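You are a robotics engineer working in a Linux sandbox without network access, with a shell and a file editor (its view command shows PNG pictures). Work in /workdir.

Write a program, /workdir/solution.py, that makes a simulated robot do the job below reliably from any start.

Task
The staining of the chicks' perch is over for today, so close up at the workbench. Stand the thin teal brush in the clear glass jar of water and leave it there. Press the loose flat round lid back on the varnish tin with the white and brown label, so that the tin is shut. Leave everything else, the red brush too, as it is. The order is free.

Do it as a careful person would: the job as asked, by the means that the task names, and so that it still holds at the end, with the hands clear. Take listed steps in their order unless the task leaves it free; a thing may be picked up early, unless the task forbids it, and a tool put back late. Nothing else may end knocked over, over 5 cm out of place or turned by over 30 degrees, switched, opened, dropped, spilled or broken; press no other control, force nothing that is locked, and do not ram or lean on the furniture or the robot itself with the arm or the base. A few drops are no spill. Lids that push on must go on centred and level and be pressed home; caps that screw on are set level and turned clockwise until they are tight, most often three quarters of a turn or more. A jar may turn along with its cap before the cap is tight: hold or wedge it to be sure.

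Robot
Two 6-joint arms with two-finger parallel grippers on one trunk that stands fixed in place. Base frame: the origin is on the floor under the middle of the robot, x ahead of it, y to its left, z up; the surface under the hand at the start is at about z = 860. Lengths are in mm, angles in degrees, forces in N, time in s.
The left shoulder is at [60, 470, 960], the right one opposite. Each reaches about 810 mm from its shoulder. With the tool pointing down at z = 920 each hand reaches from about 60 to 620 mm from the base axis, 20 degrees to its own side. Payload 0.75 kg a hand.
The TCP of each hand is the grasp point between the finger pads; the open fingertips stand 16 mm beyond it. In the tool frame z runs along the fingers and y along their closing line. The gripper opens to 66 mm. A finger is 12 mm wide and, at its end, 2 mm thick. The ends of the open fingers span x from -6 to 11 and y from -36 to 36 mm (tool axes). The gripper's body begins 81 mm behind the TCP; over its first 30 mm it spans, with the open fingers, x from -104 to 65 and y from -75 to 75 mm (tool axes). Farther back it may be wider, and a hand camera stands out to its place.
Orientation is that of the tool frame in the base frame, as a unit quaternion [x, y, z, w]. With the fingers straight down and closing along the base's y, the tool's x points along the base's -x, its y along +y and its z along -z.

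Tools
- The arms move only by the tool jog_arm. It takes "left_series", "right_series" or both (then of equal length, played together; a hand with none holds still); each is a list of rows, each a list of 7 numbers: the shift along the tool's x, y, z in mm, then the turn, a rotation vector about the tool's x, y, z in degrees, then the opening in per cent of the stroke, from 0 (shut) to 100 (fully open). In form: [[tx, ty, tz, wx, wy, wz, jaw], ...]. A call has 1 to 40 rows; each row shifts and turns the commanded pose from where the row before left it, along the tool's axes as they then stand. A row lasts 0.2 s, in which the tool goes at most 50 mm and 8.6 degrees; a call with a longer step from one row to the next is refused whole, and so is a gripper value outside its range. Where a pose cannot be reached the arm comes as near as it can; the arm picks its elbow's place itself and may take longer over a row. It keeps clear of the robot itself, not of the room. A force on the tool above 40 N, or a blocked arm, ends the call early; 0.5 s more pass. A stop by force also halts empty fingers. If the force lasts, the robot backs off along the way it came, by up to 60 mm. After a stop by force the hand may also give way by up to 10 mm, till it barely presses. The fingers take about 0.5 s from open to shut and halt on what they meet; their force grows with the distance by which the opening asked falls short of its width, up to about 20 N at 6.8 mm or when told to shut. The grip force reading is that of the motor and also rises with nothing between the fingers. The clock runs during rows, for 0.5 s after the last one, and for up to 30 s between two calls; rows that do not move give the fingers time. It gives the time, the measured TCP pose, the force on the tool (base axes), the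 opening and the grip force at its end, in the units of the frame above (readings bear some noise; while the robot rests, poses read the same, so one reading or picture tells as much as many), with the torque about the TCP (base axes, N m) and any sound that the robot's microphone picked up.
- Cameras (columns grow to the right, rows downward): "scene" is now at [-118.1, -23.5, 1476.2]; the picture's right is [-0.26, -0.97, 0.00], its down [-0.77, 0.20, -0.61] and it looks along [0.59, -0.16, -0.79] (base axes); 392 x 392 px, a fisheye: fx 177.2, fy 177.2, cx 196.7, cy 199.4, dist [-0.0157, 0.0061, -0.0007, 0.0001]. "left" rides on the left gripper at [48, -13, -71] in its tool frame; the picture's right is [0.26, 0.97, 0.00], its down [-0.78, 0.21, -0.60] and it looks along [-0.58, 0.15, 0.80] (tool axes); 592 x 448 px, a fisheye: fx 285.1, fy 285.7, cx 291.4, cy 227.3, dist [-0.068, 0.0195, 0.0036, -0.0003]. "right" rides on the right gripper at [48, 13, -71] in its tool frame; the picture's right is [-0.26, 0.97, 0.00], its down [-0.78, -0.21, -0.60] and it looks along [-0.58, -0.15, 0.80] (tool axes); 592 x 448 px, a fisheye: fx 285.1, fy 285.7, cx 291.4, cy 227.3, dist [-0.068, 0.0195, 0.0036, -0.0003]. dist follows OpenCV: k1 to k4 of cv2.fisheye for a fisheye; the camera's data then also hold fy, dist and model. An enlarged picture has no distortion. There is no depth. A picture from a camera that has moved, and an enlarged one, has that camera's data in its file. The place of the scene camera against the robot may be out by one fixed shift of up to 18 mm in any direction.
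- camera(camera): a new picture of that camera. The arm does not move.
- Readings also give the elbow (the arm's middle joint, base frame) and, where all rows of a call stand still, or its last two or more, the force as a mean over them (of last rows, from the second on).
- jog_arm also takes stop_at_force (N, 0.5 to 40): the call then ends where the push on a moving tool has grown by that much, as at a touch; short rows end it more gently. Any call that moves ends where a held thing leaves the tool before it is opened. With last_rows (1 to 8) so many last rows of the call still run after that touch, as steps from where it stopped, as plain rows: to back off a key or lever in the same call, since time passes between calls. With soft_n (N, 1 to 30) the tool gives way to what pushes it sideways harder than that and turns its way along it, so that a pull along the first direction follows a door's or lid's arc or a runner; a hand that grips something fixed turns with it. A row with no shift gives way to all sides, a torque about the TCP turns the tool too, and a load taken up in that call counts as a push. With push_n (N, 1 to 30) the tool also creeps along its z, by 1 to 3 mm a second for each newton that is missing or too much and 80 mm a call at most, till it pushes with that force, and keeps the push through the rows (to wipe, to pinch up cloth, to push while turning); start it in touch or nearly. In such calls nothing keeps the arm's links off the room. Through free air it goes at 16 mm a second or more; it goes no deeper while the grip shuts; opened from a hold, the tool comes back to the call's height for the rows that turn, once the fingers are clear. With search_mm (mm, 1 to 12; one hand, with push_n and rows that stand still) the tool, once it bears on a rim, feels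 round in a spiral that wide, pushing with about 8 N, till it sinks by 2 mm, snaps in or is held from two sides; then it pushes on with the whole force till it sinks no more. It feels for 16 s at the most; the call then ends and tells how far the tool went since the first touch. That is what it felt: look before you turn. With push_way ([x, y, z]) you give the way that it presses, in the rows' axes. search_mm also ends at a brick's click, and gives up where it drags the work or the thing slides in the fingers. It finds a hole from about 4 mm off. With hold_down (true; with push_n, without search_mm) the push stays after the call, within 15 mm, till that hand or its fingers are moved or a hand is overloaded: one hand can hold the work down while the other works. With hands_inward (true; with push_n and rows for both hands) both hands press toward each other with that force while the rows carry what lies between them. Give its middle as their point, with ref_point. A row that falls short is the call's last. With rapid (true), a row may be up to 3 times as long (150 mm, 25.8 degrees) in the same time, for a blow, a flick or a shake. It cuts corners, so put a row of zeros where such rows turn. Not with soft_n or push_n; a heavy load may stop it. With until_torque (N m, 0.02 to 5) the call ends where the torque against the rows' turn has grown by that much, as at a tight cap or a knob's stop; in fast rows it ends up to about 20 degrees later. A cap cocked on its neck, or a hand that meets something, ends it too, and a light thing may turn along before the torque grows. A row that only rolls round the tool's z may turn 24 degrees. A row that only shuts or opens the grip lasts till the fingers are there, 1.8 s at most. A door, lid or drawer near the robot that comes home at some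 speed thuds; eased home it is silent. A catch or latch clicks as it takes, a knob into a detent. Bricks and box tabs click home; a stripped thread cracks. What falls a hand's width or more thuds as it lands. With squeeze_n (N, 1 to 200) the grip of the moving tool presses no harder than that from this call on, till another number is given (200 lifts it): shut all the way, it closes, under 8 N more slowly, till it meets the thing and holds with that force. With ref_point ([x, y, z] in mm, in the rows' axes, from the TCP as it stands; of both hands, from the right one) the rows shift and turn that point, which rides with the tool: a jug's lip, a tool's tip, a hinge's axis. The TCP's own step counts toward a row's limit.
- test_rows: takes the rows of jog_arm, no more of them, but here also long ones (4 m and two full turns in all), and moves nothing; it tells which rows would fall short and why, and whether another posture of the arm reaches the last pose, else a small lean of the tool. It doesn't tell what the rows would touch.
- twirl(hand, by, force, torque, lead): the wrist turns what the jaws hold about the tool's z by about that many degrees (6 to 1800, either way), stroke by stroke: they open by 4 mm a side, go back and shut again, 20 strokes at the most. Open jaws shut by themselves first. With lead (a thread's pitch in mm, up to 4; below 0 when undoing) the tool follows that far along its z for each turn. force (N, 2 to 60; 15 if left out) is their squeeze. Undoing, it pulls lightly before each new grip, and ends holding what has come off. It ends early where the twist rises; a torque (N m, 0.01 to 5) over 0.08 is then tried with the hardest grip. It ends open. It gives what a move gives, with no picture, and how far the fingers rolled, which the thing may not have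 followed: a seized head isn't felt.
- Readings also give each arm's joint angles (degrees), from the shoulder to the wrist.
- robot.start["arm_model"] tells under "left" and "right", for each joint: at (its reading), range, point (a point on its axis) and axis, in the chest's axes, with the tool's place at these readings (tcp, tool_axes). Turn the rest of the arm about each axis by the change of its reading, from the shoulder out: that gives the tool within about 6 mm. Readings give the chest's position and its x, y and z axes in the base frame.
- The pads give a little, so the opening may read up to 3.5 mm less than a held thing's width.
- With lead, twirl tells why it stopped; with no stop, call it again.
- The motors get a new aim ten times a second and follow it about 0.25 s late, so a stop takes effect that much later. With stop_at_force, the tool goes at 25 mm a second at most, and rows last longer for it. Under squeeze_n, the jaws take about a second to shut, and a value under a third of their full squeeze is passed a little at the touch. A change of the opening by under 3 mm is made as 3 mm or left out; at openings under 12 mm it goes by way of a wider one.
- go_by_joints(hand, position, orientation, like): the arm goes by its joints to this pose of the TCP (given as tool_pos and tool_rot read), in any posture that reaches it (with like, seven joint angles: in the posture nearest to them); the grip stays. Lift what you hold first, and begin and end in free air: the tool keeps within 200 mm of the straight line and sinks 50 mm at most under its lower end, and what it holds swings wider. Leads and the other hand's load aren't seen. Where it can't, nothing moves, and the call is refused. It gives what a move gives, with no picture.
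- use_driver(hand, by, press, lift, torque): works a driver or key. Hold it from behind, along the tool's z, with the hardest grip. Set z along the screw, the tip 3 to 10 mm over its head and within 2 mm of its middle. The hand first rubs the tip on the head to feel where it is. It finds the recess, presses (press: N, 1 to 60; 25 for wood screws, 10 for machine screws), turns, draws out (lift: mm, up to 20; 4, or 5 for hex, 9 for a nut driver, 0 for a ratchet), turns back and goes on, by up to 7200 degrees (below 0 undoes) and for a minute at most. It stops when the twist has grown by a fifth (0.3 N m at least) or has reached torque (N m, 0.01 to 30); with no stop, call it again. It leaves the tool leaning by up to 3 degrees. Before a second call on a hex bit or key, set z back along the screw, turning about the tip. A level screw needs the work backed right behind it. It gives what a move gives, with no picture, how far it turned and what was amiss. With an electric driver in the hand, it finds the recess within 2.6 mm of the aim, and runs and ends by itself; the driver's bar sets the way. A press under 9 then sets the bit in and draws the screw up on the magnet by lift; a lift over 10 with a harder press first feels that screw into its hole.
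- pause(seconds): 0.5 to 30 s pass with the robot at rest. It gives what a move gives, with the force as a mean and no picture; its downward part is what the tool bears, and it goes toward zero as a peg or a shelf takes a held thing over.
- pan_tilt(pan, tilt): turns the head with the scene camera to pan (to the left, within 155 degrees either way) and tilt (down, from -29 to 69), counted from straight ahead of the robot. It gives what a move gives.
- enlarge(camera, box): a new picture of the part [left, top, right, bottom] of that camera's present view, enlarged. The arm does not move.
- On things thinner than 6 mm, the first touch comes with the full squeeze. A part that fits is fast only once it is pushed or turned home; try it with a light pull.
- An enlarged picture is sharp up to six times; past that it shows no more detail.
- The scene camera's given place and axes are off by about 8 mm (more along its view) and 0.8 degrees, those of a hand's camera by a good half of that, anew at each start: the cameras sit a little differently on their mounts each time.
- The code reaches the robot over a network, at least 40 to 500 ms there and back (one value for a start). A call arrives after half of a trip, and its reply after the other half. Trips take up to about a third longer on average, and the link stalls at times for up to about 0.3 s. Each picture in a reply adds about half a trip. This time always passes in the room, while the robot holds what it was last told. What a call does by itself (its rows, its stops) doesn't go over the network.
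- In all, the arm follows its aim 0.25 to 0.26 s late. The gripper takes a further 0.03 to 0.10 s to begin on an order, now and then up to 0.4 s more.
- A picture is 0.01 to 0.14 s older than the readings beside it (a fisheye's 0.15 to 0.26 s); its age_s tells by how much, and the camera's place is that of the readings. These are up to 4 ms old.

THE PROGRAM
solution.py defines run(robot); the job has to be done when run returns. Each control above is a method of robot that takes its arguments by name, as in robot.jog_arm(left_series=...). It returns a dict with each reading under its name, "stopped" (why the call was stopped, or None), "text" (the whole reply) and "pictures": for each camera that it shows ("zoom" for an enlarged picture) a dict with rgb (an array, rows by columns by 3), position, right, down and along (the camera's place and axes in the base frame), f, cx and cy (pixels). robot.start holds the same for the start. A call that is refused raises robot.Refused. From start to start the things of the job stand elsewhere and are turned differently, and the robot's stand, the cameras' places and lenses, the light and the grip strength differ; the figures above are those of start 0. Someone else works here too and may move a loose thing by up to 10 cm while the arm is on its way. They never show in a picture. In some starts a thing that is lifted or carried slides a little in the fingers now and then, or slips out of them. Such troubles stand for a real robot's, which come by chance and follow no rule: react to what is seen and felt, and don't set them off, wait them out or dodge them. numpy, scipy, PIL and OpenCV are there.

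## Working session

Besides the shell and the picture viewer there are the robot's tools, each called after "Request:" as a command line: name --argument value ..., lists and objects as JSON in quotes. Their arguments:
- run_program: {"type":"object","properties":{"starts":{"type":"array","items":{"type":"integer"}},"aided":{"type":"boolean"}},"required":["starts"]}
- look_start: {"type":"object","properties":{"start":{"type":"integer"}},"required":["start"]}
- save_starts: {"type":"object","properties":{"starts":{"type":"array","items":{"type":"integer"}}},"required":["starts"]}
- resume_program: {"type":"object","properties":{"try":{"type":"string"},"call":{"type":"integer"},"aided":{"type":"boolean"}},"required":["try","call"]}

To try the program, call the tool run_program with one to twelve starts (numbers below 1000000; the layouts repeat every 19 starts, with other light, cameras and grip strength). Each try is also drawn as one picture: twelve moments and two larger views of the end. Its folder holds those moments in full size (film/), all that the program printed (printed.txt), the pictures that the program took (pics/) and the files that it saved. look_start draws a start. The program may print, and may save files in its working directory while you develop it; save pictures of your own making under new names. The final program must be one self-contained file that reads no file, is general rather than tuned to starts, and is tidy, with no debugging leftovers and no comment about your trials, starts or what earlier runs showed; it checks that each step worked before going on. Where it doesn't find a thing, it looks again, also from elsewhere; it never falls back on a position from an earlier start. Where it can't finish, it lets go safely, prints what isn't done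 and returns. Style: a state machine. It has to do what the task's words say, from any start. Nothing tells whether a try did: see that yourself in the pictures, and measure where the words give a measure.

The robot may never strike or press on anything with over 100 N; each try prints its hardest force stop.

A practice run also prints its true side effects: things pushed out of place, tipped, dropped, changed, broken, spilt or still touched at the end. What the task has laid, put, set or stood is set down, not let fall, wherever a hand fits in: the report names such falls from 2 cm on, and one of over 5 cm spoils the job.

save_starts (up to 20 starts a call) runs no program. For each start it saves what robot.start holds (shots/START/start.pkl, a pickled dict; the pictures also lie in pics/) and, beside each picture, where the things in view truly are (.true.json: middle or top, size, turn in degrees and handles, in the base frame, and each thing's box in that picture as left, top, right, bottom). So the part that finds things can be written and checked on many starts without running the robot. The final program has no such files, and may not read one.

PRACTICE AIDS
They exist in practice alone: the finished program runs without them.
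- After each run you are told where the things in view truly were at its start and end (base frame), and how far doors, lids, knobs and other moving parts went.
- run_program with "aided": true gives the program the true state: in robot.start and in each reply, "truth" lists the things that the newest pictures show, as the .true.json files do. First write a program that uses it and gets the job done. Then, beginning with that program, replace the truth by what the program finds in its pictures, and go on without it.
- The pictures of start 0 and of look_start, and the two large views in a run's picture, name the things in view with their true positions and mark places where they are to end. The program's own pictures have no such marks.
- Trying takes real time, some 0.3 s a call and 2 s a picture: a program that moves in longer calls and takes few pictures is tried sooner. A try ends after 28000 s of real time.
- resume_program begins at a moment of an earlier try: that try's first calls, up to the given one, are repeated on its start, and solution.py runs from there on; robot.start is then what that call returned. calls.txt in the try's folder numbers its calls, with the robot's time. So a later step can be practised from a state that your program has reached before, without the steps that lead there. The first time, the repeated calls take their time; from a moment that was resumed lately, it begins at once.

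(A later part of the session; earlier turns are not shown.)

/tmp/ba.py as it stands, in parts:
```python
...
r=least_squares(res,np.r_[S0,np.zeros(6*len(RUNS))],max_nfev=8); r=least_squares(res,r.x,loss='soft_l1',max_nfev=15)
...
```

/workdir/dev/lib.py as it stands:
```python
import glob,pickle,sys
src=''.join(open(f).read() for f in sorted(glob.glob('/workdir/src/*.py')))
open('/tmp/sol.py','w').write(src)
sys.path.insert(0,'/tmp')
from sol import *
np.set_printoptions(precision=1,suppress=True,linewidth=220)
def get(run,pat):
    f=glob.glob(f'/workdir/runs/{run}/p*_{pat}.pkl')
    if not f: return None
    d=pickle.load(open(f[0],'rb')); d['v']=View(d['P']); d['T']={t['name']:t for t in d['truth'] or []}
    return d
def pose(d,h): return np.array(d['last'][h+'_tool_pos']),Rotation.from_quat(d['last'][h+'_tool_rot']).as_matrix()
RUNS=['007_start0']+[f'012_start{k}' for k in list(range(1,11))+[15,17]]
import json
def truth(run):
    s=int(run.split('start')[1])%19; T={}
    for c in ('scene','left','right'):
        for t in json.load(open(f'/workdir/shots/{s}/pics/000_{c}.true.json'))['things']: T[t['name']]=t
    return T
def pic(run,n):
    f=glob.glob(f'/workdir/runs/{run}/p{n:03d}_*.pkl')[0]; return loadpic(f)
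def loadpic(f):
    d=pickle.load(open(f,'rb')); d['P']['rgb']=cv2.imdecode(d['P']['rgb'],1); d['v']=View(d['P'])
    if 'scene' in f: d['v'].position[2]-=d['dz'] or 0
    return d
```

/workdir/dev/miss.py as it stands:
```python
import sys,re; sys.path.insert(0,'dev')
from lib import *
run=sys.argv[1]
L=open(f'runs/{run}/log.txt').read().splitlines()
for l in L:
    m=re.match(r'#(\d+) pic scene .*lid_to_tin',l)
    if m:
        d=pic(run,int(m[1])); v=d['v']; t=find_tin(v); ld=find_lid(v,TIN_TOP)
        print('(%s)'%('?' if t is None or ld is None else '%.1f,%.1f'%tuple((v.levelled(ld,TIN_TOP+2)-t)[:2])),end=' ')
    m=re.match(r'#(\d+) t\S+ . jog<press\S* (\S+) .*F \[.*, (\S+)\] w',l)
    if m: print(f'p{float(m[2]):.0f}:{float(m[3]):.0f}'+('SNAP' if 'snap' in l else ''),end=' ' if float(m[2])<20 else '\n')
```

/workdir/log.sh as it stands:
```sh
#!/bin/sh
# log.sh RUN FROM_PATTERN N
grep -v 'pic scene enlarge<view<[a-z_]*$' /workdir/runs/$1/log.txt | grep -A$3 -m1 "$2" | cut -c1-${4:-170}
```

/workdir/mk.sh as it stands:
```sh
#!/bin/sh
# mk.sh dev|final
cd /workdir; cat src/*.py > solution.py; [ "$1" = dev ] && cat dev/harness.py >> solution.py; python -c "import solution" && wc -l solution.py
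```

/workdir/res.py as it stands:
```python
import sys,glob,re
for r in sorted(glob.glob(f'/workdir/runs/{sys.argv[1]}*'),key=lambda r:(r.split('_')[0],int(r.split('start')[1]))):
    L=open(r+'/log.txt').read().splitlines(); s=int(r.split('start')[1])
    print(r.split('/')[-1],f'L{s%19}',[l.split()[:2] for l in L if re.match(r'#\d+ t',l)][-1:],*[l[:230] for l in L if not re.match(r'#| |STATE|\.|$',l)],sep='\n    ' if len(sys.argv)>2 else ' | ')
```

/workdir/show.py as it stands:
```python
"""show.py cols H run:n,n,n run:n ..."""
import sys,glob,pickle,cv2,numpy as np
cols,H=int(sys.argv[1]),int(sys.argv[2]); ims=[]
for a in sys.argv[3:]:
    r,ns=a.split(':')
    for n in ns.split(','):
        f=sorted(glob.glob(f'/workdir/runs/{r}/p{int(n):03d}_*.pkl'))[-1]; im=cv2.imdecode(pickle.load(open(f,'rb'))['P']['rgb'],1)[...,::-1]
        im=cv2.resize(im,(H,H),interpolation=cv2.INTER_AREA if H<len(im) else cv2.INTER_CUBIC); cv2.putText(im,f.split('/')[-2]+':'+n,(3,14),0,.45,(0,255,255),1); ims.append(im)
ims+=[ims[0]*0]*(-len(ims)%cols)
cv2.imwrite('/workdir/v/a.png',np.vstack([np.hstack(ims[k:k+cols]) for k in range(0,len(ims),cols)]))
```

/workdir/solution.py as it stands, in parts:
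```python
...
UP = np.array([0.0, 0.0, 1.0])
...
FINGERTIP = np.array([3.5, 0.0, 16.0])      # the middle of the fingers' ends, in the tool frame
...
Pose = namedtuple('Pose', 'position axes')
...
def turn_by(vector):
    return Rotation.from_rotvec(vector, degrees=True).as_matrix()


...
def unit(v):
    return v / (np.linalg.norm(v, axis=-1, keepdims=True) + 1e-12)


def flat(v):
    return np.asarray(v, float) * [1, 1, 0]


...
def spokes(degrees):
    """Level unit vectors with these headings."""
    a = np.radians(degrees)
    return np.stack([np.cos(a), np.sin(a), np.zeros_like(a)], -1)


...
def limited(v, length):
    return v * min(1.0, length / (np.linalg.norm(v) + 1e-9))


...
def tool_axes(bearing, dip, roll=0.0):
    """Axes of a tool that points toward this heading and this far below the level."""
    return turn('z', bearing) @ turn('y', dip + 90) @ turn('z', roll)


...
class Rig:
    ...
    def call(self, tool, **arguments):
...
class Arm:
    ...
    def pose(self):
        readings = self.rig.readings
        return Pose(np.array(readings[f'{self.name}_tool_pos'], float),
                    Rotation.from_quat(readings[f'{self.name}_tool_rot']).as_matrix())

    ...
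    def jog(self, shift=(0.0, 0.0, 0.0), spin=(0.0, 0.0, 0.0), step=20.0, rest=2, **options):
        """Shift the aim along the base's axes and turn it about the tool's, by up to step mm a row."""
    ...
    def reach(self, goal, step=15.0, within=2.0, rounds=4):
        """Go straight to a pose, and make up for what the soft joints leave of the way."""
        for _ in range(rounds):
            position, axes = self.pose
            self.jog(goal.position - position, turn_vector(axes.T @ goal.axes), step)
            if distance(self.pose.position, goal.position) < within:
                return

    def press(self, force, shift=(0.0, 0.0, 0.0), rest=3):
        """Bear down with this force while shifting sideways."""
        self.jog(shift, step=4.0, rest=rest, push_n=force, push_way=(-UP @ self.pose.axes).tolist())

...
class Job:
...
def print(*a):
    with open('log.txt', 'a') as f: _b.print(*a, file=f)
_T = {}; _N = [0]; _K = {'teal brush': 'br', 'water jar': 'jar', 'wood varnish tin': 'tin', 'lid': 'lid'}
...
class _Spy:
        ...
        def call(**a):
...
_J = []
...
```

Request:
run_program --starts '[0,1,4,5,6,7,8,9]' --aided true

```text
start 0: the program ran to its end; ended at 298 s after 292 calls; force stops 1, the hardest at 40 N; side effects: none; picture: runs/025_start0/film.png
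truly, at the start (base frame, mm): teal brush middle [302.0, 244.0, 865.0], turned -90.0 degrees; water jar middle [415.0, 93.0, 915.0], turned 65.0 degrees; wood varnish tin middle [408.0, -257.0, 918.0], turned 91.0 degrees; lid middle [290.0, -140.0, 862.0], turned -90.0 degrees; short perch rail middle [535.0, 360.0, 879.0], turned -89.0 degrees; stain cup middle [560.0, -70.0, 896.0], turned -90.0 degrees; open stain tin middle [550.0, -440.0, 918.0], turned -90.0 degrees; right bench drawer middle [416.0, -190.0, 730.0], slid to 0.0 (shut 0.0, open 330.0)
truly, at the end (base frame, mm): teal brush middle [415.0, 74.0, 952.0], turned 69.0 degrees; water jar middle [415.0, 93.0, 915.0], turned 65.0 degrees; wood varnish tin middle [436.0, -247.0, 918.0], turned 91.0 degrees; lid middle [422.0, -253.0, 979.0], turned -73.0 degrees; open stain tin middle [550.0, -440.0, 918.0], turned -90.0 degrees; short perch rail middle [535.0, 360.0, 879.0], turned -89.0 degrees
truly, parts that move: right bench drawer slides from 0 (shut) to 330 (open) mm: 0 at the start, 0 to 0 on the way, 0 at the end; middle bench drawer slides from 0 (shut) to 330 (open) mm: 0 at the start, 0 to 0 on the way, 0 at the end

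start 1: the program ran to its end; ended at 159 s after 196 calls; force stops 0; side effects: none; picture: runs/025_start1/film.png
truly, at the start (base frame, mm): teal brush middle [270.0, 246.0, 865.0], turned -134.0 degrees; water jar middle [423.0, 247.0, 915.0], turned 178.0 degrees; wood varnish tin middle [409.0, 37.0, 918.0], turned 165.0 degrees; open stain tin middle [550.0, -340.0, 918.0], turned -90.0 degrees; lid middle [290.0, -40.0, 862.0], turned -90.0 degrees
truly, at the end (base frame, mm): teal brush middle [436.0, 234.0, 951.0], turned 119.0 degrees; water jar middle [423.0, 247.0, 915.0], turned 178.0 degrees; wood varnish tin middle [409.0, 37.0, 918.0], turned 165.0 degrees; short perch rail middle [535.0, 460.0, 879.0], turned -89.0 degrees; open stain tin middle [550.0, -340.0, 918.0], turned -90.0 degrees; middle bench drawer middle [416.0, 370.0, 730.0], slid to 0.0 (shut 0.0, open 330.0)
truly, parts that move: middle bench drawer slides from 0 (shut) to 330 (open) mm: 0 at the start, 0 to 0 on the way, 0 at the end; right bench drawer slides from 0 (shut) to 330 (open) mm: 0 at the start, 0 to 0 on the way, 0 at the end

start 4: the program ran to its end; ended at 187 s after 230 calls; force stops 0; side effects: none; picture: runs/025_start4/film.png
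truly, at the start (base frame, mm): teal brush middle [338.0, 216.0, 865.0], turned -169.0 degrees; water jar middle [408.0, 15.0, 915.0], turned 55.0 degrees; wood varnish tin middle [431.0, -200.0, 918.0], turned 11.0 degrees; lid middle [290.0, -140.0, 862.0], turned -90.0 degrees; stain cup middle [560.0, -70.0, 896.0], turned -90.0 degrees; open stain tin middle [550.0, -440.0, 918.0], turned -90.0 degrees; right bench drawer middle [416.0, -190.0, 730.0], slid to 0.0 (shut 0.0, open 330.0)
truly, at the end (base frame, mm): teal brush middle [407.0, -3.0, 952.0], turned 72.0 degrees; water jar middle [408.0, 15.0, 915.0], turned 55.0 degrees; wood varnish tin middle [431.0, -200.0, 918.0], turned 11.0 degrees; open stain tin middle [550.0, -440.0, 918.0], turned -90.0 degrees; short perch rail middle [535.0, 360.0, 879.0], turned -89.0 degrees; lid middle [290.0, -140.0, 862.0], turned -90.0 degrees
truly, parts that move: right bench drawer slides from 0 (shut) to 330 (open) mm: 0 at the start, 0 to 0 on the way, 0 at the end; middle bench drawer slides from 0 (shut) to 330 (open) mm: 0 at the start, 0 to 0 on the way, 0 at the end

start 5: the program ran to its end; ended at 569 s after 446 calls; force stops 0; side effects: none; picture: runs/025_start5/film.png
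truly, at the start (base frame, mm): teal brush middle [265.0, 128.0, 865.0], turned -112.0 degrees; water jar middle [410.0, 153.0, 915.0], turned 66.0 degrees; wood varnish tin middle [492.0, -177.0, 918.0], turned -78.0 degrees; lid middle [290.0, -90.0, 862.0], turned -90.0 degrees; short perch rail middle [535.0, 410.0, 879.0], turned -89.0 degrees; open stain tin middle [550.0, -390.0, 918.0], turned -90.0 degrees; stain cup middle [560.0, -20.0, 896.0], turned -90.0 degrees
truly, at the end (base frame, mm): teal brush middle [294.0, 114.0, 865.0], turned -93.0 degrees; water jar middle [410.0, 153.0, 915.0], turned 66.0 degrees; wood varnish tin middle [492.0, -177.0, 918.0], turned -78.0 degrees; open stain tin middle [550.0, -390.0, 918.0], turned -90.0 degrees; short perch rail middle [535.0, 410.0, 879.0], turned -89.0 degrees
truly, parts that move: right bench drawer slides from 0 (shut) to 330 (open) mm: 0 at the start, 0 to 0 on the way, 0 at the end; middle bench drawer slides from 0 (shut) to 330 (open) mm: 0 at the start, 0 to 0 on the way, 0 at the end

start 6: the program ran to its end; ended at 164 s after 197 calls; force stops 0; side effects: none; picture: runs/025_start6/film.png
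truly, at the start (base frame, mm): teal brush middle [441.0, 191.0, 865.0], turned 93.0 degrees; water jar middle [371.0, 32.0, 915.0], turned -86.0 degrees; wood varnish tin middle [427.0, -181.0, 918.0], turned -106.0 degrees; lid middle [290.0, -90.0, 862.0], turned -90.0 degrees; short perch rail middle [535.0, 410.0, 879.0], turned -89.0 degrees; stain cup middle [560.0, -20.0, 896.0], turned -90.0 degrees
truly, at the end (base frame, mm): teal brush middle [366.0, 14.0, 952.0], turned 51.0 degrees; water jar middle [371.0, 32.0, 915.0], turned -86.0 degrees; wood varnish tin middle [427.0, -181.0, 918.0], turned -106.0 degrees; open stain tin middle [550.0, -390.0, 918.0], turned -90.0 degrees; short perch rail middle [535.0, 410.0, 879.0], turned -89.0 degrees
truly, parts that move: right bench drawer slides from 0 (shut) to 330 (open) mm: 0 at the start, 0 to 0 on the way, 0 at the end; middle bench drawer slides from 0 (shut) to 330 (open) mm: 0 at the start, 0 to 0 on the way, 0 at the end

start 7: the program ran to its end; ended at 217 s after 226 calls; force stops 0; side effects: none; picture: runs/025_start7/film.png
truly, at the start (base frame, mm): teal brush middle [286.0, 151.0, 865.0], turned -88.0 degrees; water jar middle [459.0, 30.0, 915.0], turned -149.0 degrees; wood varnish tin middle [478.0, -246.0, 918.0], turned -49.0 degrees; lid middle [340.0, -140.0, 862.0], turned -90.0 degrees; short perch rail middle [585.0, 360.0, 879.0], turned -89.0 degrees
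truly, at the end (base frame, mm): teal brush middle [449.0, 16.0, 951.0], turned 48.0 degrees; water jar middle [459.0, 30.0, 915.0], turned -149.0 degrees; wood varnish tin middle [478.0, -246.0, 918.0], turned -49.0 degrees; lid middle [478.0, -246.0, 979.0], turned -72.0 degrees; open stain tin middle [600.0, -440.0, 918.0], turned -90.0 degrees; short perch rail middle [585.0, 360.0, 879.0], turned -89.0 degrees
truly, parts that move: right bench drawer slides from 0 (shut) to 330 (open) mm: 0 at the start, 0 to 0 on the way, 0 at the end; middle bench drawer slides from 0 (shut) to 330 (open) mm: 0 at the start, 0 to 0 on the way, 0 at the end

start 8: the program ran to its end; ended at 151 s after 206 calls; force stops 0; side effects: none; picture: runs/025_start8/film.png
truly, at the start (base frame, mm): teal brush middle [344.0, 323.0, 865.0], turned -15.0 degrees; water jar middle [399.0, 130.0, 915.0], turned -8.0 degrees; wood varnish tin middle [443.0, -14.0, 918.0], turned -177.0 degrees; open stain tin middle [550.0, -340.0, 918.0], turned -90.0 degrees; lid middle [290.0, -40.0, 862.0], turned -90.0 degrees; stain cup middle [560.0, 30.0, 896.0], turned -90.0 degrees
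truly, at the end (base frame, mm): teal brush middle [392.0, 112.0, 954.0], turned 53.0 degrees; water jar middle [399.0, 130.0, 915.0], turned -8.0 degrees; wood varnish tin middle [443.0, -14.0, 918.0], turned -177.0 degrees; short perch rail middle [535.0, 460.0, 879.0], turned -89.0 degrees; open stain tin middle [550.0, -340.0, 918.0], turned -90.0 degrees; middle bench drawer middle [416.0, 370.0, 730.0], slid to 0.0 (shut 0.0, open 330.0)
truly, parts that move: middle bench drawer slides from 0 (shut) to 330 (open) mm: 0 at the start, 0 to 0 on the way, 0 at the end; right bench drawer slides from 0 (shut) to 330 (open) mm: 0 at the start, 0 to 0 on the way, 0 at the end

start 9: the program ran to its end; ended at 289 s after 284 calls; force stops 0; side effects: none; picture: runs/025_start9/film.png
truly, at the start (base frame, mm): teal brush middle [386.0, 232.0, 865.0], turned 117.0 degrees; water jar middle [500.0, 150.0, 915.0], turned -90.0 degrees; wood varnish tin middle [465.0, -148.0, 918.0], turned -165.0 degrees; lid middle [340.0, -40.0, 862.0], turned -90.0 degrees; stain cup middle [610.0, 30.0, 896.0], turned -90.0 degrees
truly, at the end (base frame, mm): teal brush middle [493.0, 127.0, 959.0], turned 70.0 degrees; water jar middle [500.0, 150.0, 915.0], turned -90.0 degrees; wood varnish tin middle [465.0, -148.0, 918.0], turned -165.0 degrees; short perch rail middle [585.0, 460.0, 879.0], turned -89.0 degrees; open stain tin middle [600.0, -340.0, 918.0], turned -90.0 degrees
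truly, parts that move: right bench drawer slides from 0 (shut) to 330 (open) mm: 0 at the start, 0 to 0 on the way, 0 at the end; middle bench drawer slides from 0 (shut) to 330 (open) mm: 0 at the start, 0 to 0 on the way, 0 at the end
```

```bash
cd /workdir; python res.py 025 1 | uniq | grep -v "^    \[\[\|^    L\|Done" | cut -c1-200; for s in 0 1 4 5 6 7 8 9; do python dev/miss.py 025_start$s | cut -c1-700; echo; done
```

```text
025_start0
    lay_lid: jog_arm was stopped: stopped in row 21 (right hand): the force on the tool passed its limit at 40 N (the readings are from after the stop); the commanded pose is now the measured one
    press_lid: go_by_joints was refused: it found no way there; nothing moved
    recover: go_by_joints was refused: it found no way there; nothing moved
    survey: go_by_joints was refused: it found no way there; nothing moved
    press_lid: tried too often
    Not done: the lid is not pressed home on the varnish tin.
    END {'survey': 6, 'slide_lid_out': 2, 'pinch_lid': 2, 'lay_lid': 2, 'recover': 4, 'press_lid': 8} {'br': [415, 74, 952, 69, 60, 864], 'jar': [415, 93, 915, 65, 0], 'tin': [436, -247, 918, 91, 0], 
025_start1
    slide_lid_out: the hand does not see the lid
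    slide_lid_out: tried too often
    Not done: the lid is not pressed home on the varnish tin.
    END {'survey': 10, 'slide_lid_out': 8, 'recover': 8, 'stand_brush': 4} {'br': [436, 234, 951, 119, 59, 864], 'jar': [423, 247, 915, 178, 0], 'tin': [409, 37, 918, 165, 0], 'lid': [290, -40, 862, -
025_start4
    slide_lid_out: the hand does not see the lid
    slide_lid_out: tried too often
    stand_brush: go_by_joints was stopped: stopped (left hand): the held thing left the tool; the commanded pose is now the measured one
    Not done: the lid is not pressed home on the varnish tin.
    END {'survey': 11, 'slide_lid_out': 8, 'recover': 9, 'take_brush': 2, 'stand_brush': 2} {'br': [407, -3, 952, 72, 59, 864], 'jar': [408, 15, 915, 55, 0], 'tin': [431, -200, 918, 11, 0], 'lid': [29
025_start5
    pinch_lid: the right hand is empty
    slide_lid_out: tried too often
    stand_brush: there is no room or reach to stand the brush in the jar
    take_brush: tried too often
    Not done: the lid is not pressed home on the varnish tin.
    Not done: the teal brush does not stand in the jar.
    END {'survey': 14, 'slide_lid_out': 8, 'pinch_lid': 7, 'recover': 14, 'take_brush': 8, 'stand_brush': 5} {'br': [294, 114, 865, -93, 0, 860], 'jar': [410, 153, 915, 66, 0], 'tin': [492, -177, 918,
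025_start6
    slide_lid_out: the hand does not see the lid
    slide_lid_out: tried too often
    Not done: the lid is not pressed home on the varnish tin.
    END {'survey': 10, 'slide_lid_out': 8, 'recover': 8} {'br': [366, 14, 952, 51, 60, 864], 'jar': [371, 32, 915, -86, 0], 'tin': [427, -181, 918, -106, 0], 'lid': [290, -90, 862, -90, 0, 860]}
025_start7
    take_brush: the brush has been moved
    stand_brush: go_by_joints was stopped: stopped (left hand): the held thing left the tool; the commanded pose is now the measured one
    END {'survey': 5, 'slide_lid_out': 2, 'lay_lid': 2, 'take_brush': 3, 'recover': 2, 'stand_brush': 2} {'br': [449, 16, 951, 48, 121, 864], 'jar': [459, 30, 915, -149, 0], 'tin': [478, -246, 918, -4
025_start8
    slide_lid_out: the hand does not see the lid
    slide_lid_out: tried too often
    Not done: the lid is not pressed home on the varnish tin.
    END {'survey': 10, 'slide_lid_out': 8, 'recover': 8, 'stand_brush': 2} {'br': [392, 112, 954, 53, 68, 864], 'jar': [399, 130, 915, -8, 0], 'tin': [443, -14, 918, -177, 0], 'lid': [290, -40, 862, -
025_start9
    pinch_lid: the right hand is empty
    slide_lid_out: tried too often
    Not done: the lid is not pressed home on the varnish tin.
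    END {'survey': 10, 'slide_lid_out': 8, 'pinch_lid': 7, 'recover': 8} {'br': [493, 127, 959, 70, 69, 864], 'jar': [500, 150, 915, -90, 0], 'tin': [465, -148, 918, -165, 0], 'lid': [279, -42, 862, -
p3:8 p4:10 p4:11 p4:8 (-29.2,-5.0) (-29.3,-5.1) p3:11 (-29.4,-4.9) p3:13 (-29.0,-4.7) (-30.0,-6.9) p3:10 (-30.1,-6.8) p3:13 (-29.8,-6.6) (-29.7,-7.7) p3:11 (-29.6,-7.8) p3:14 (-29.4,-7.3) (-29.6,-8.5) p3:8 (-29.6,-8.2) p3:13 (-29.3,-8.1) (-29.3,-9.4) p3:8 (-29.3,-9.3) p3:12 (-29.0,-9.0) p3:13 (-15.4,-5.0) (-15.7,-6.9) p3:9 (-15.8,-6.7) p3:12 (-15.2,-6.3) p3:12 (-13.0,-5.0) p3:6 

p3:10 

p3:6 p3:7 

p3:8 p4:9 p4:8 p4:11 p3:11 p4:10 p4:13 p4:10 p3:6 p3:8 p3:6 p3:5 p3:7 

p3:5 

p3:10 p4:10 p4:10 p4:12 (-30.5,-6.4) p3:8 (-29.3,-5.4) p3:12 (-19.1,-1.8) p3:12 (-7.9,0.9) p3:11 (-3.5,1.8) p8:17 (-2.0,1.9) p8:17SNAP (0.7,-0.3) (0.8,-0.3) (0.8,-0.4) p3:7 (0.8,-0.3) p3:8 (0.7,-0.3) 

p3:14 

p3:9 p4:9 p4:10 p4:10 p3:5 
```

```bash
cd /workdir && ./log.sh 025_start0 "STATE lay_lid" 22 | grep -v "pic scene"; echo ...; ./log.sh 025_start0 "STATE press_lid" 48 | grep -v "pic scene\|find_"; grep -B4 -m1 "press_lid: go_by" runs/025_start0/log.txt | cut -c1-170;  grep -A8 -m1 "press_lid: go_by" runs/025_start0/log.txt | cut -c1-170
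```

```text
STATE lay_lid
  PLAN lay the lid on the tin right cost/room [4.3, 305.0] z [9.8, 1.7, -0.7] q [70.0, -11.8, 150.8, -110.9, 67.7, -127.9] off [-7.0, 8.6, -0.0]
#61 t53.1 r travel<lay_lid<w  [176.7, -147.7, 1063.3] F [-3.3, 12.0, 1.5] w 2.4 [100, -11, 120, -61, 77, -138] [-61, 77, -138] lid=[227, -155, 1033, -92, 40, 984]
#62 t54.7 r travel<lay_lid<w  [322.9, -251.0, 1089.3] F [1.1, 13.3, 1.1] w 2.4 [70, -23, 143, -102, 62, -148] [-102, 62, -148] lid=[386, -264, 1085, -82, 5, 1079]
      find_tin [405.1, -250.4, 918.5]
      find_jar [412.3, 98.0, 915.0]
#65 t57.2 r jog<reach<lay_lid  [322.5, -253.6, 1031.6] F [1.6, 2.3, 8.1] w 2.4 lid=[386, -266, 1033, -81, 3, 1027]
      find_tin [405.8, -251.2, 918.5]
      find_lid [276.6, -267.0, 1110.2]
#67 t62.4 r jog<reach<lay_lid  [385.0, -244.5, 986.2] F [7.2, 8.4, -5.6] w 2.4 tin=[436, -247, 918, 90, 0] lid=[448, -255, 993, -81, 2, 989] stopped in row 21 (right hand
lay_lid: jog_arm was stopped: stopped in row 21 (right hand): the force on the tool passed its limit at 40 N (the readings are from after the stop); the commanded pose is
STATE recover
#68 t63.6 r travel<let_go<recover  [365.4, -274.8, 1119.9] F [2.9, 9.4, -5.7] w 2.4 [56, -15, 147, -132, 72, -109] [-132, 72, -109] lid=[425, -289, 1136, -78, 24, 1104]
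#69 t65.1 r travel<let_go<recover  [312.5, -214.4, 1110.3] F [-0.7, -11.8, -2.0] w 2.4 [77, -14, 134, -97, 74, -124] [-97, 74, -124] lid=[374, -231, 1105, -88, 27, 1078]
#70 t66.5 r travel<let_go<recover  [177.7, -148.9, 1069.6] F [3.3, -11.8, -5.9] w 2.4 [100, -12, 120, -61, 77, -138] [-61, 77, -139] lid=[231, -160, 1035, -95, 41, 986]
#71 t67.8 r travel<let_go<recover  [173.1, -130.2, 935.3] F [0.3, -8.3, 2.5] w 2.4 [100, 13, 120, -61, 77, -139] [-61, 77, -139] lid=[229, -155, 910, -94, 30, 881]
#72 t71.0 r jog<reach<let_go  [172.8, -120.3, 878.6] F [-2.6, -0.5, 8.0] w 6.0 lid=[233, -147, 870, -98, 9, 858]
#73 t72.4 r jog<reach<let_go  [172.8, -123.2, 874.6] F [-3.8, 7.4, 8.1] w 6.8 lid=[234, -149, 868, -97, 7, 858]
#74 t74.8 r jog<open<let_go  [173.1, -123.1, 874.8] F [-0.3, 1.4, 0.3] w 25.8 lid=[233, -149, 863, -97, 2, 860]
#75 t76.7 r jog<reach<let_go  [142.4, -133.6, 864.0] F [4.9, -10.9, 4.0] w 25.8 lid=[232, -150, 862, -95, 0, 860]
#76 t78.7 r jog<let_go<recover  [109.0, -134.6, 875.2] F [3.2, -3.6, -8.2] w 25.8
#77 t80.0 r travel<park<recover  [107.5, -132.3, 1031.5] F [-5.3, 9.4, 0.1] w 25.8 [110, -5, 117, -54, 79, -129] [-55, 79, -129]
...
STATE press_lid
  PLAN seat the lid right cost/room [49.6, 24.3] z [2.5, 4.3, -8.7] q [16.6, -18.3, 116.8, 23.2, 60.9, 38.9] off [-7.6, 8.5, -0.0]
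#122 t125.1 r jog<open<begin  [299.5, -279.1, 977.3] F [1.5, 8.1, -6.0] w 65.6
press_lid: go_by_joints was refused: it found no way there; nothing moved
STATE recover
#124 t127.3 r jog<let_go<recover  [261.5, -292.3, 981.8] F [5.7, 11.3, -8.0] w 65.6
recover: go_by_joints was refused: it found no way there; nothing moved
STATE survey
survey: go_by_joints was refused: it found no way there; nothing moved
STATE recover
#127 t129.5 r jog<let_go<recover  [222.9, -306.3, 985.3] F [1.4, 13.3, -7.0] w 65.6
#128 t133.9 r travel<park<recover  [254.1, -425.5, 1079.7] F [-1.4, -9.8, 5.8] w 65.6 [-75, -76, 171, -86, -94, -106] [-93, 83, -120]
#129 t134.8 r travel<park<recover  [258.4, -452.2, 1081.0] F [-4.5, 12.9, -7.4] w 65.6 [-81, -73, 167, -91, -95, -92] [-87, 85, -112]
#130 t135.8 r travel<park<recover  [257.7, -482.5, 1086.7] F [3.7, 11.6, -9.1] w 65.6 [-88, -68, 162, -96, -96, -80] [-81, 87, -105]
#131 t136.7 r travel<park<recover  [250.6, -509.5, 1091.6] F [5.1, 8.6, -8.9] w 65.6 [-95, -64, 157, -101, -99, -67] [-75, 88, -97]
#132 t137.7 r travel<park<recover  [248.3, -488.5, 1098.1] F [0.6, -3.7, -7.7] w 65.6 [-86, -78, 152, -111, -88, -49] [-70, 90, -90]
#133 t142.0 r travel<park<recover  [220.8, -498.0, 1120.2] F [-3.1, -6.1, -12.1] w 65.6 [52, -61, 132, -47, 96, -60] [-46, 96, -60]
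#134 t143.8 r travel<park<recover  [299.0, -470.2, 1155.4] F [-10.2, 0.6, -13.7] w 65.6 [0, -20, 92, 0, 109, 0] [0, 109, 0]
STATE survey
      brush_in_jar 0.0
STATE press_lid
  PLAN seat the lid right cost/room [49.6, 24.3] z [2.5, 4.3, -8.7] q [16.6, -18.3, 116.8, 23.2, 60.9, 38.9] off [-7.6, 8.5, -0.0]
#140 t146.8 r travel<begin<touch_lid  [357.9, -310.7, 1046.1] F [3.3, 0.2, 6.7] w 65.6 [16, -18, 117, 23, 61, 38] [23, 61, 39]
#141 t147.9 r jog<begin<touch_lid  [357.9, -310.6, 1045.4] F [0.9, -1.1, 6.1] w 65.6
#145 pic right enlarge<look<fix_lid
#147 t150.9 r jog<reach<touch_lid  [383.5, -302.1, 986.3] F [2.2, -0.6, 7.8] w 65.6
#149 t153.4 r jog<press<touch_lid 3.0 [383.8, -301.6, 978.0] F [0.1, -2.2, 11.1] w 65.8
#151 t155.7 r jog<press<press_lid 3.0 [396.1, -296.5, 976.8] F [-11.4, -2.0, 12.6] w 66.0 lid=[407, -252, 979, -74, 0, 977]
#153 t158.9 r jog<press_lid<w  [381.2, -319.7, 1000.1] F [0.3, 0.8, -10.7] w 65.6 lid=[405, -254, 979, -74, 0, 977]
STATE press_lid
      find_tin [432.7, -240.4, 918.5]
      find_lid [406.0, -246.6, 976.6]
  PLAN seat the lid right cost/room [49.6, 24.3] z [2.5, 4.3, -8.7] q [16.6, -18.3, 116.8, 23.2, 60.9, 38.9] off [-7.6, 8.5, -0.0]
#122 t125.1 r jog<open<begin  [299.5, -279.1, 977.3] F [1.5, 8.1, -6.0] w 65.6
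press_lid: go_by_joints was refused: it found no way there; nothing moved
press_lid: go_by_joints was refused: it found no way there; nothing moved
STATE recover
#124 t127.3 r jog<let_go<recover  [261.5, -292.3, 981.8] F [5.7, 11.3, -8.0] w 65.6
recover: go_by_joints was refused: it found no way there; nothing moved
STATE survey
survey: go_by_joints was refused: it found no way there; nothing moved
STATE recover
#127 t129.5 r jog<let_go<recover  [222.9, -306.3, 985.3] F [1.4, 13.3, -7.0] w 65.6
#128 t133.9 r travel<park<recover  [254.1, -425.5, 1079.7] F [-1.4, -9.8, 5.8] w 65.6 [-75, -76, 171, -86, -94, -106] [-93, 83, -120]
```

```bash
cd /workdir && grep -E "press<(touch_lid|press_lid)" runs/025_start0/log.txt | cut -c1-150 | tail -12;  grep -E "press<(touch_lid|press_lid)" runs/025_start7/log.txt | cut -c1-150 | tail -7; python show.py 3 420 025_start0:150,152,145 
```

```text
#168 t171.8 r jog<press<touch_lid 3.0 [396.1, -310.0, 976.4] F [8.8, 0.4, 9.8] w 66.0
#170 t174.1 r jog<press<press_lid 3.0 [407.8, -305.5, 975.4] F [-8.9, -4.6, 12.8] w 66.0 lid=[406, -254, 979, -74, 0, 977]
#185 t187.8 r jog<press<touch_lid 3.0 [397.8, -309.7, 976.2] F [1.3, -0.6, 10.7] w 66.0
#187 t190.2 r jog<press<press_lid 3.0 [409.8, -304.6, 975.3] F [-8.2, -2.7, 13.9] w 66.0 lid=[406, -254, 979, -74, 0, 977]
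#202 t203.6 r jog<press<touch_lid 3.0 [396.8, -311.9, 976.5] F [-0.9, -0.7, 8.5] w 66.0 tin=[436, -247, 918, 90, 0]
#204 t206.0 r jog<press<press_lid 3.0 [408.2, -306.7, 975.6] F [-10.7, -4.3, 12.7] w 66.0 tin=[436, -247, 918, 91, 0]
#219 t219.5 r jog<press<touch_lid 3.0 [397.8, -312.0, 976.3] F [-0.5, -1.2, 8.0] w 66.0
#221 t221.9 r jog<press<press_lid 3.0 [408.1, -306.4, 975.5] F [-15.2, -5.5, 11.5] w 66.0 lid=[407, -256, 979, -74, 0, 977]
#223 t224.3 r jog<press<press_lid 3.0 [423.4, -301.5, 975.3] F [-13.2, -4.4, 12.6] w 66.0 lid=[420, -252, 979, -73, 0, 977]
#238 t237.6 r jog<press<touch_lid 3.0 [411.0, -311.0, 976.1] F [4.7, -0.6, 9.4] w 66.0 lid=[420, -253, 979, -73, 0, 977]
#240 t239.9 r jog<press<press_lid 3.0 [418.6, -305.8, 975.5] F [-15.4, -6.2, 12.3] w 66.0 lid=[421, -253, 979, -73, 0, 977]
#242 t242.0 r jog<press<press_lid 3.0 [429.8, -300.0, 975.4] F [-14.2, -6.5, 11.8] w 66.0 lid=[423, -252, 979, -73, 1, 976]
#49 t31.0 r jog<press<touch_lid 3.0 [351.1, -167.0, 879.8] F [2.0, 2.9, 9.7] w 0.0
#114 t101.5 r jog<press<touch_lid 3.0 [435.8, -310.7, 973.6] F [1.2, -2.4, 8.2] w 66.0 lid=[448, -252, 979, -72, 0, 977]
#116 t103.9 r jog<press<press_lid 3.0 [447.1, -306.5, 973.1] F [-12.2, -4.0, 12.5] w 66.0 lid=[458, -248, 979, -72, 0, 977]
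#118 t106.4 r jog<press<press_lid 3.0 [459.6, -303.6, 972.9] F [-17.9, -3.1, 12.1] w 66.0 lid=[470, -245, 979, -72, 0, 977]
#120 t108.3 r jog<press<press_lid 3.0 [464.0, -302.6, 972.8] F [-17.2, -2.2, 10.8] w 66.0 lid=[475, -244, 979, -72, 0, 977]
#122 t110.0 r jog<press<press_lid 8.0 [466.0, -302.3, 972.6] F [-15.0, -2.4, 17.1] w 66.0 lid=[476, -244, 979, -72, 0, 977]
#124 t111.8 r jog<press<press_lid 8.0 [468.0, -304.2, 973.3] F [-17.9, -3.2, 16.7] w 66.0 lid=[478, -246, 979, -72, 0, 977] heard: snap
```

View /workdir/v/a.png

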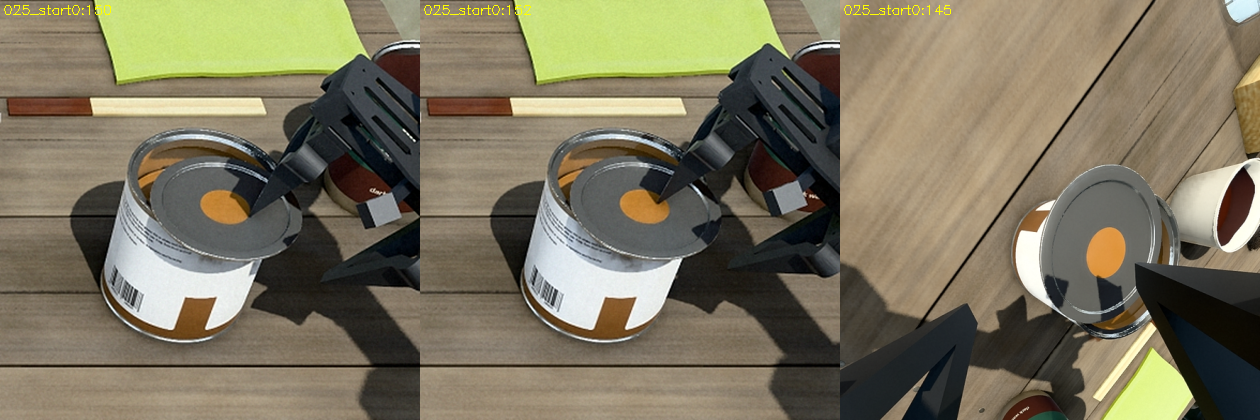

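```bash
cd /workdir && cat > dev/x2.py <<'EOF'

def run(robot):
    J = Job(_Spy(robot)); _J.append(J); b = J.bench; arm = J.arms[1]
    J.rig.call('pause', seconds=0.5); arm.opening = 0.; arm.jog(60 * UP); arm.opening = 66.
    def lid(): return np.array(_T['lid'][:3], float)
    def tin(): return np.array(_T['tin'][:3], float)
    out = []; B = 31.
    for dip, cant, f in [(60,0,3),(60,0,8),(60,5,3),(60,-5,3),(60,12,3),(60,-12,3),(45,0,3),(45,8,3),(45,-8,3),(35,0,3),(75,0,3),(75,8,3),(75,-8,3),(83,0,3)]:
        axes = turn_by(cant * spokes(B)) @ tool_axes(B, dip, 90)
        pad = axes @ FINGERTIP + 33 * axes[:, 1] * np.sign(axes[2, 1])
        p = lid() + [3, 4, 1.5] - pad - (5 if dip > 50 else 14 if dip > 40 else 22) * spokes(B)
        arm.reach(Pose(p + 45 * UP, axes), within=5); arm.reach(Pose(p + 8 * UP, axes), within=3); arm.press(f, rest=8); r = []
        for back, side in ((22, 10), (8, 10), (8, -10), (10, 10)):
            w = flat(tin() - back * spokes(B) + side * spokes(B + 90) - lid()); d = unit(w)
            if np.linalg.norm(w) < 5: d = unit(p - arm.pose.position) * [1, 1, 0]; w = flat(p - arm.pose.position)
            l0, p0 = lid() - tin(), arm.pose.position; arm.press(f, limited(w, 12) + 8 * d); r.append('%.0f/%.0f' % ((lid() - tin() - l0) @ d, (arm.pose.position - p0) @ d))
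        arm.jog(50 * UP); out.append(f'{dip},{cant},{f}: {" ".join(r)}')
    _b.print(' | '.join(out), J.snapped)
EOF
./mk.sh dev; cat dev/x2.py >> solution.py
```

```text
1275 solution.py
```

Request:
resume_program --try "017_start0" --call 106 --aided true

```text
start 0: the program ran to its end; ended at 361 s after 155 calls; force stops 0; side effects: none; picture: runs/026_start0/film.png
truly, at the start (base frame, mm): teal brush middle [302.0, 244.0, 865.0], turned -90.0 degrees; water jar middle [415.0, 93.0, 915.0], turned 65.0 degrees; wood varnish tin middle [408.0, -257.0, 918.0], turned 91.0 degrees; lid middle [290.0, -140.0, 862.0], turned -90.0 degrees; short perch rail middle [535.0, 360.0, 879.0], turned -89.0 degrees; stain cup middle [560.0, -70.0, 896.0], turned -90.0 degrees; open stain tin middle [550.0, -440.0, 918.0], turned -90.0 degrees; right bench drawer middle [416.0, -190.0, 730.0], slid to 0.0 (shut 0.0, open 330.0)
truly, at the end (base frame, mm): teal brush middle [302.0, 244.0, 865.0], turned -90.0 degrees; water jar middle [415.0, 93.0, 915.0], turned 65.0 degrees; wood varnish tin middle [412.0, -252.0, 918.0], turned 91.0 degrees; lid middle [411.0, -251.0, 979.0], turned -81.0 degrees; open stain tin middle [550.0, -440.0, 918.0], turned -90.0 degrees; right bench drawer middle [416.0, -190.0, 730.0], slid to 0.0 (shut 0.0, open 330.0); stain cup middle [560.0, -70.0, 896.0], turned -90.0 degrees; stirring stick middle [655.0, -255.0, 862.0], turned 0.0 degrees; short perch rail middle [535.0, 360.0, 879.0], turned -89.0 degrees
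truly, parts that move: right bench drawer slides from 0 (shut) to 330 (open) mm: 0 at the start, 0 to 0 on the way, 0 at the end
60,0,3: 0/15 1/15 1/13 0/11 | 60,0,8: 0/15 0/12 0/11 1/8 | 60,5,3: 1/15 0/12 0/14 0/8 | 60,-5,3: 2/15 12/12 1/14 2/17 | 60,12,3: 0/15 0/18 0/14 0/15 | 60,-12,3: 0/15 0/18 0/15 0/15 | 45,0,3: -1/16 0/19 -1/16 0/22 | 45,8,3: 0/16 0/18 0/17 0/22 | 45,-8,3: 0/16 0/18 0/15 0/19 | 35,0,3: 0/16 0/20 0/18 0/19 | 75,0,3: 1/15 0/17 0/14 0/15 | 75,8,3: 0/20 0/15 0/15 0/20 | 75,-8,3: 0/15 -1/16 0/14 1/15 | 83,0,3: 0/15 0/19 0/14 0/14 True
```

```bash
cd /workdir && wc -l src/*.py && cat mk.sh
```

```text
   88 src/a_head.py
  144 src/b_view.py
  209 src/c_find.py
  209 src/d_arm.py
  109 src/e_bench.py
  135 src/f_plan.py
  324 src/g_job.py
 1218 total
#!/bin/sh
# mk.sh dev|final
cd /workdir; cat src/*.py > solution.py; [ "$1" = dev ] && cat dev/harness.py >> solution.py; python -c "import solution" && wc -l solution.py
```

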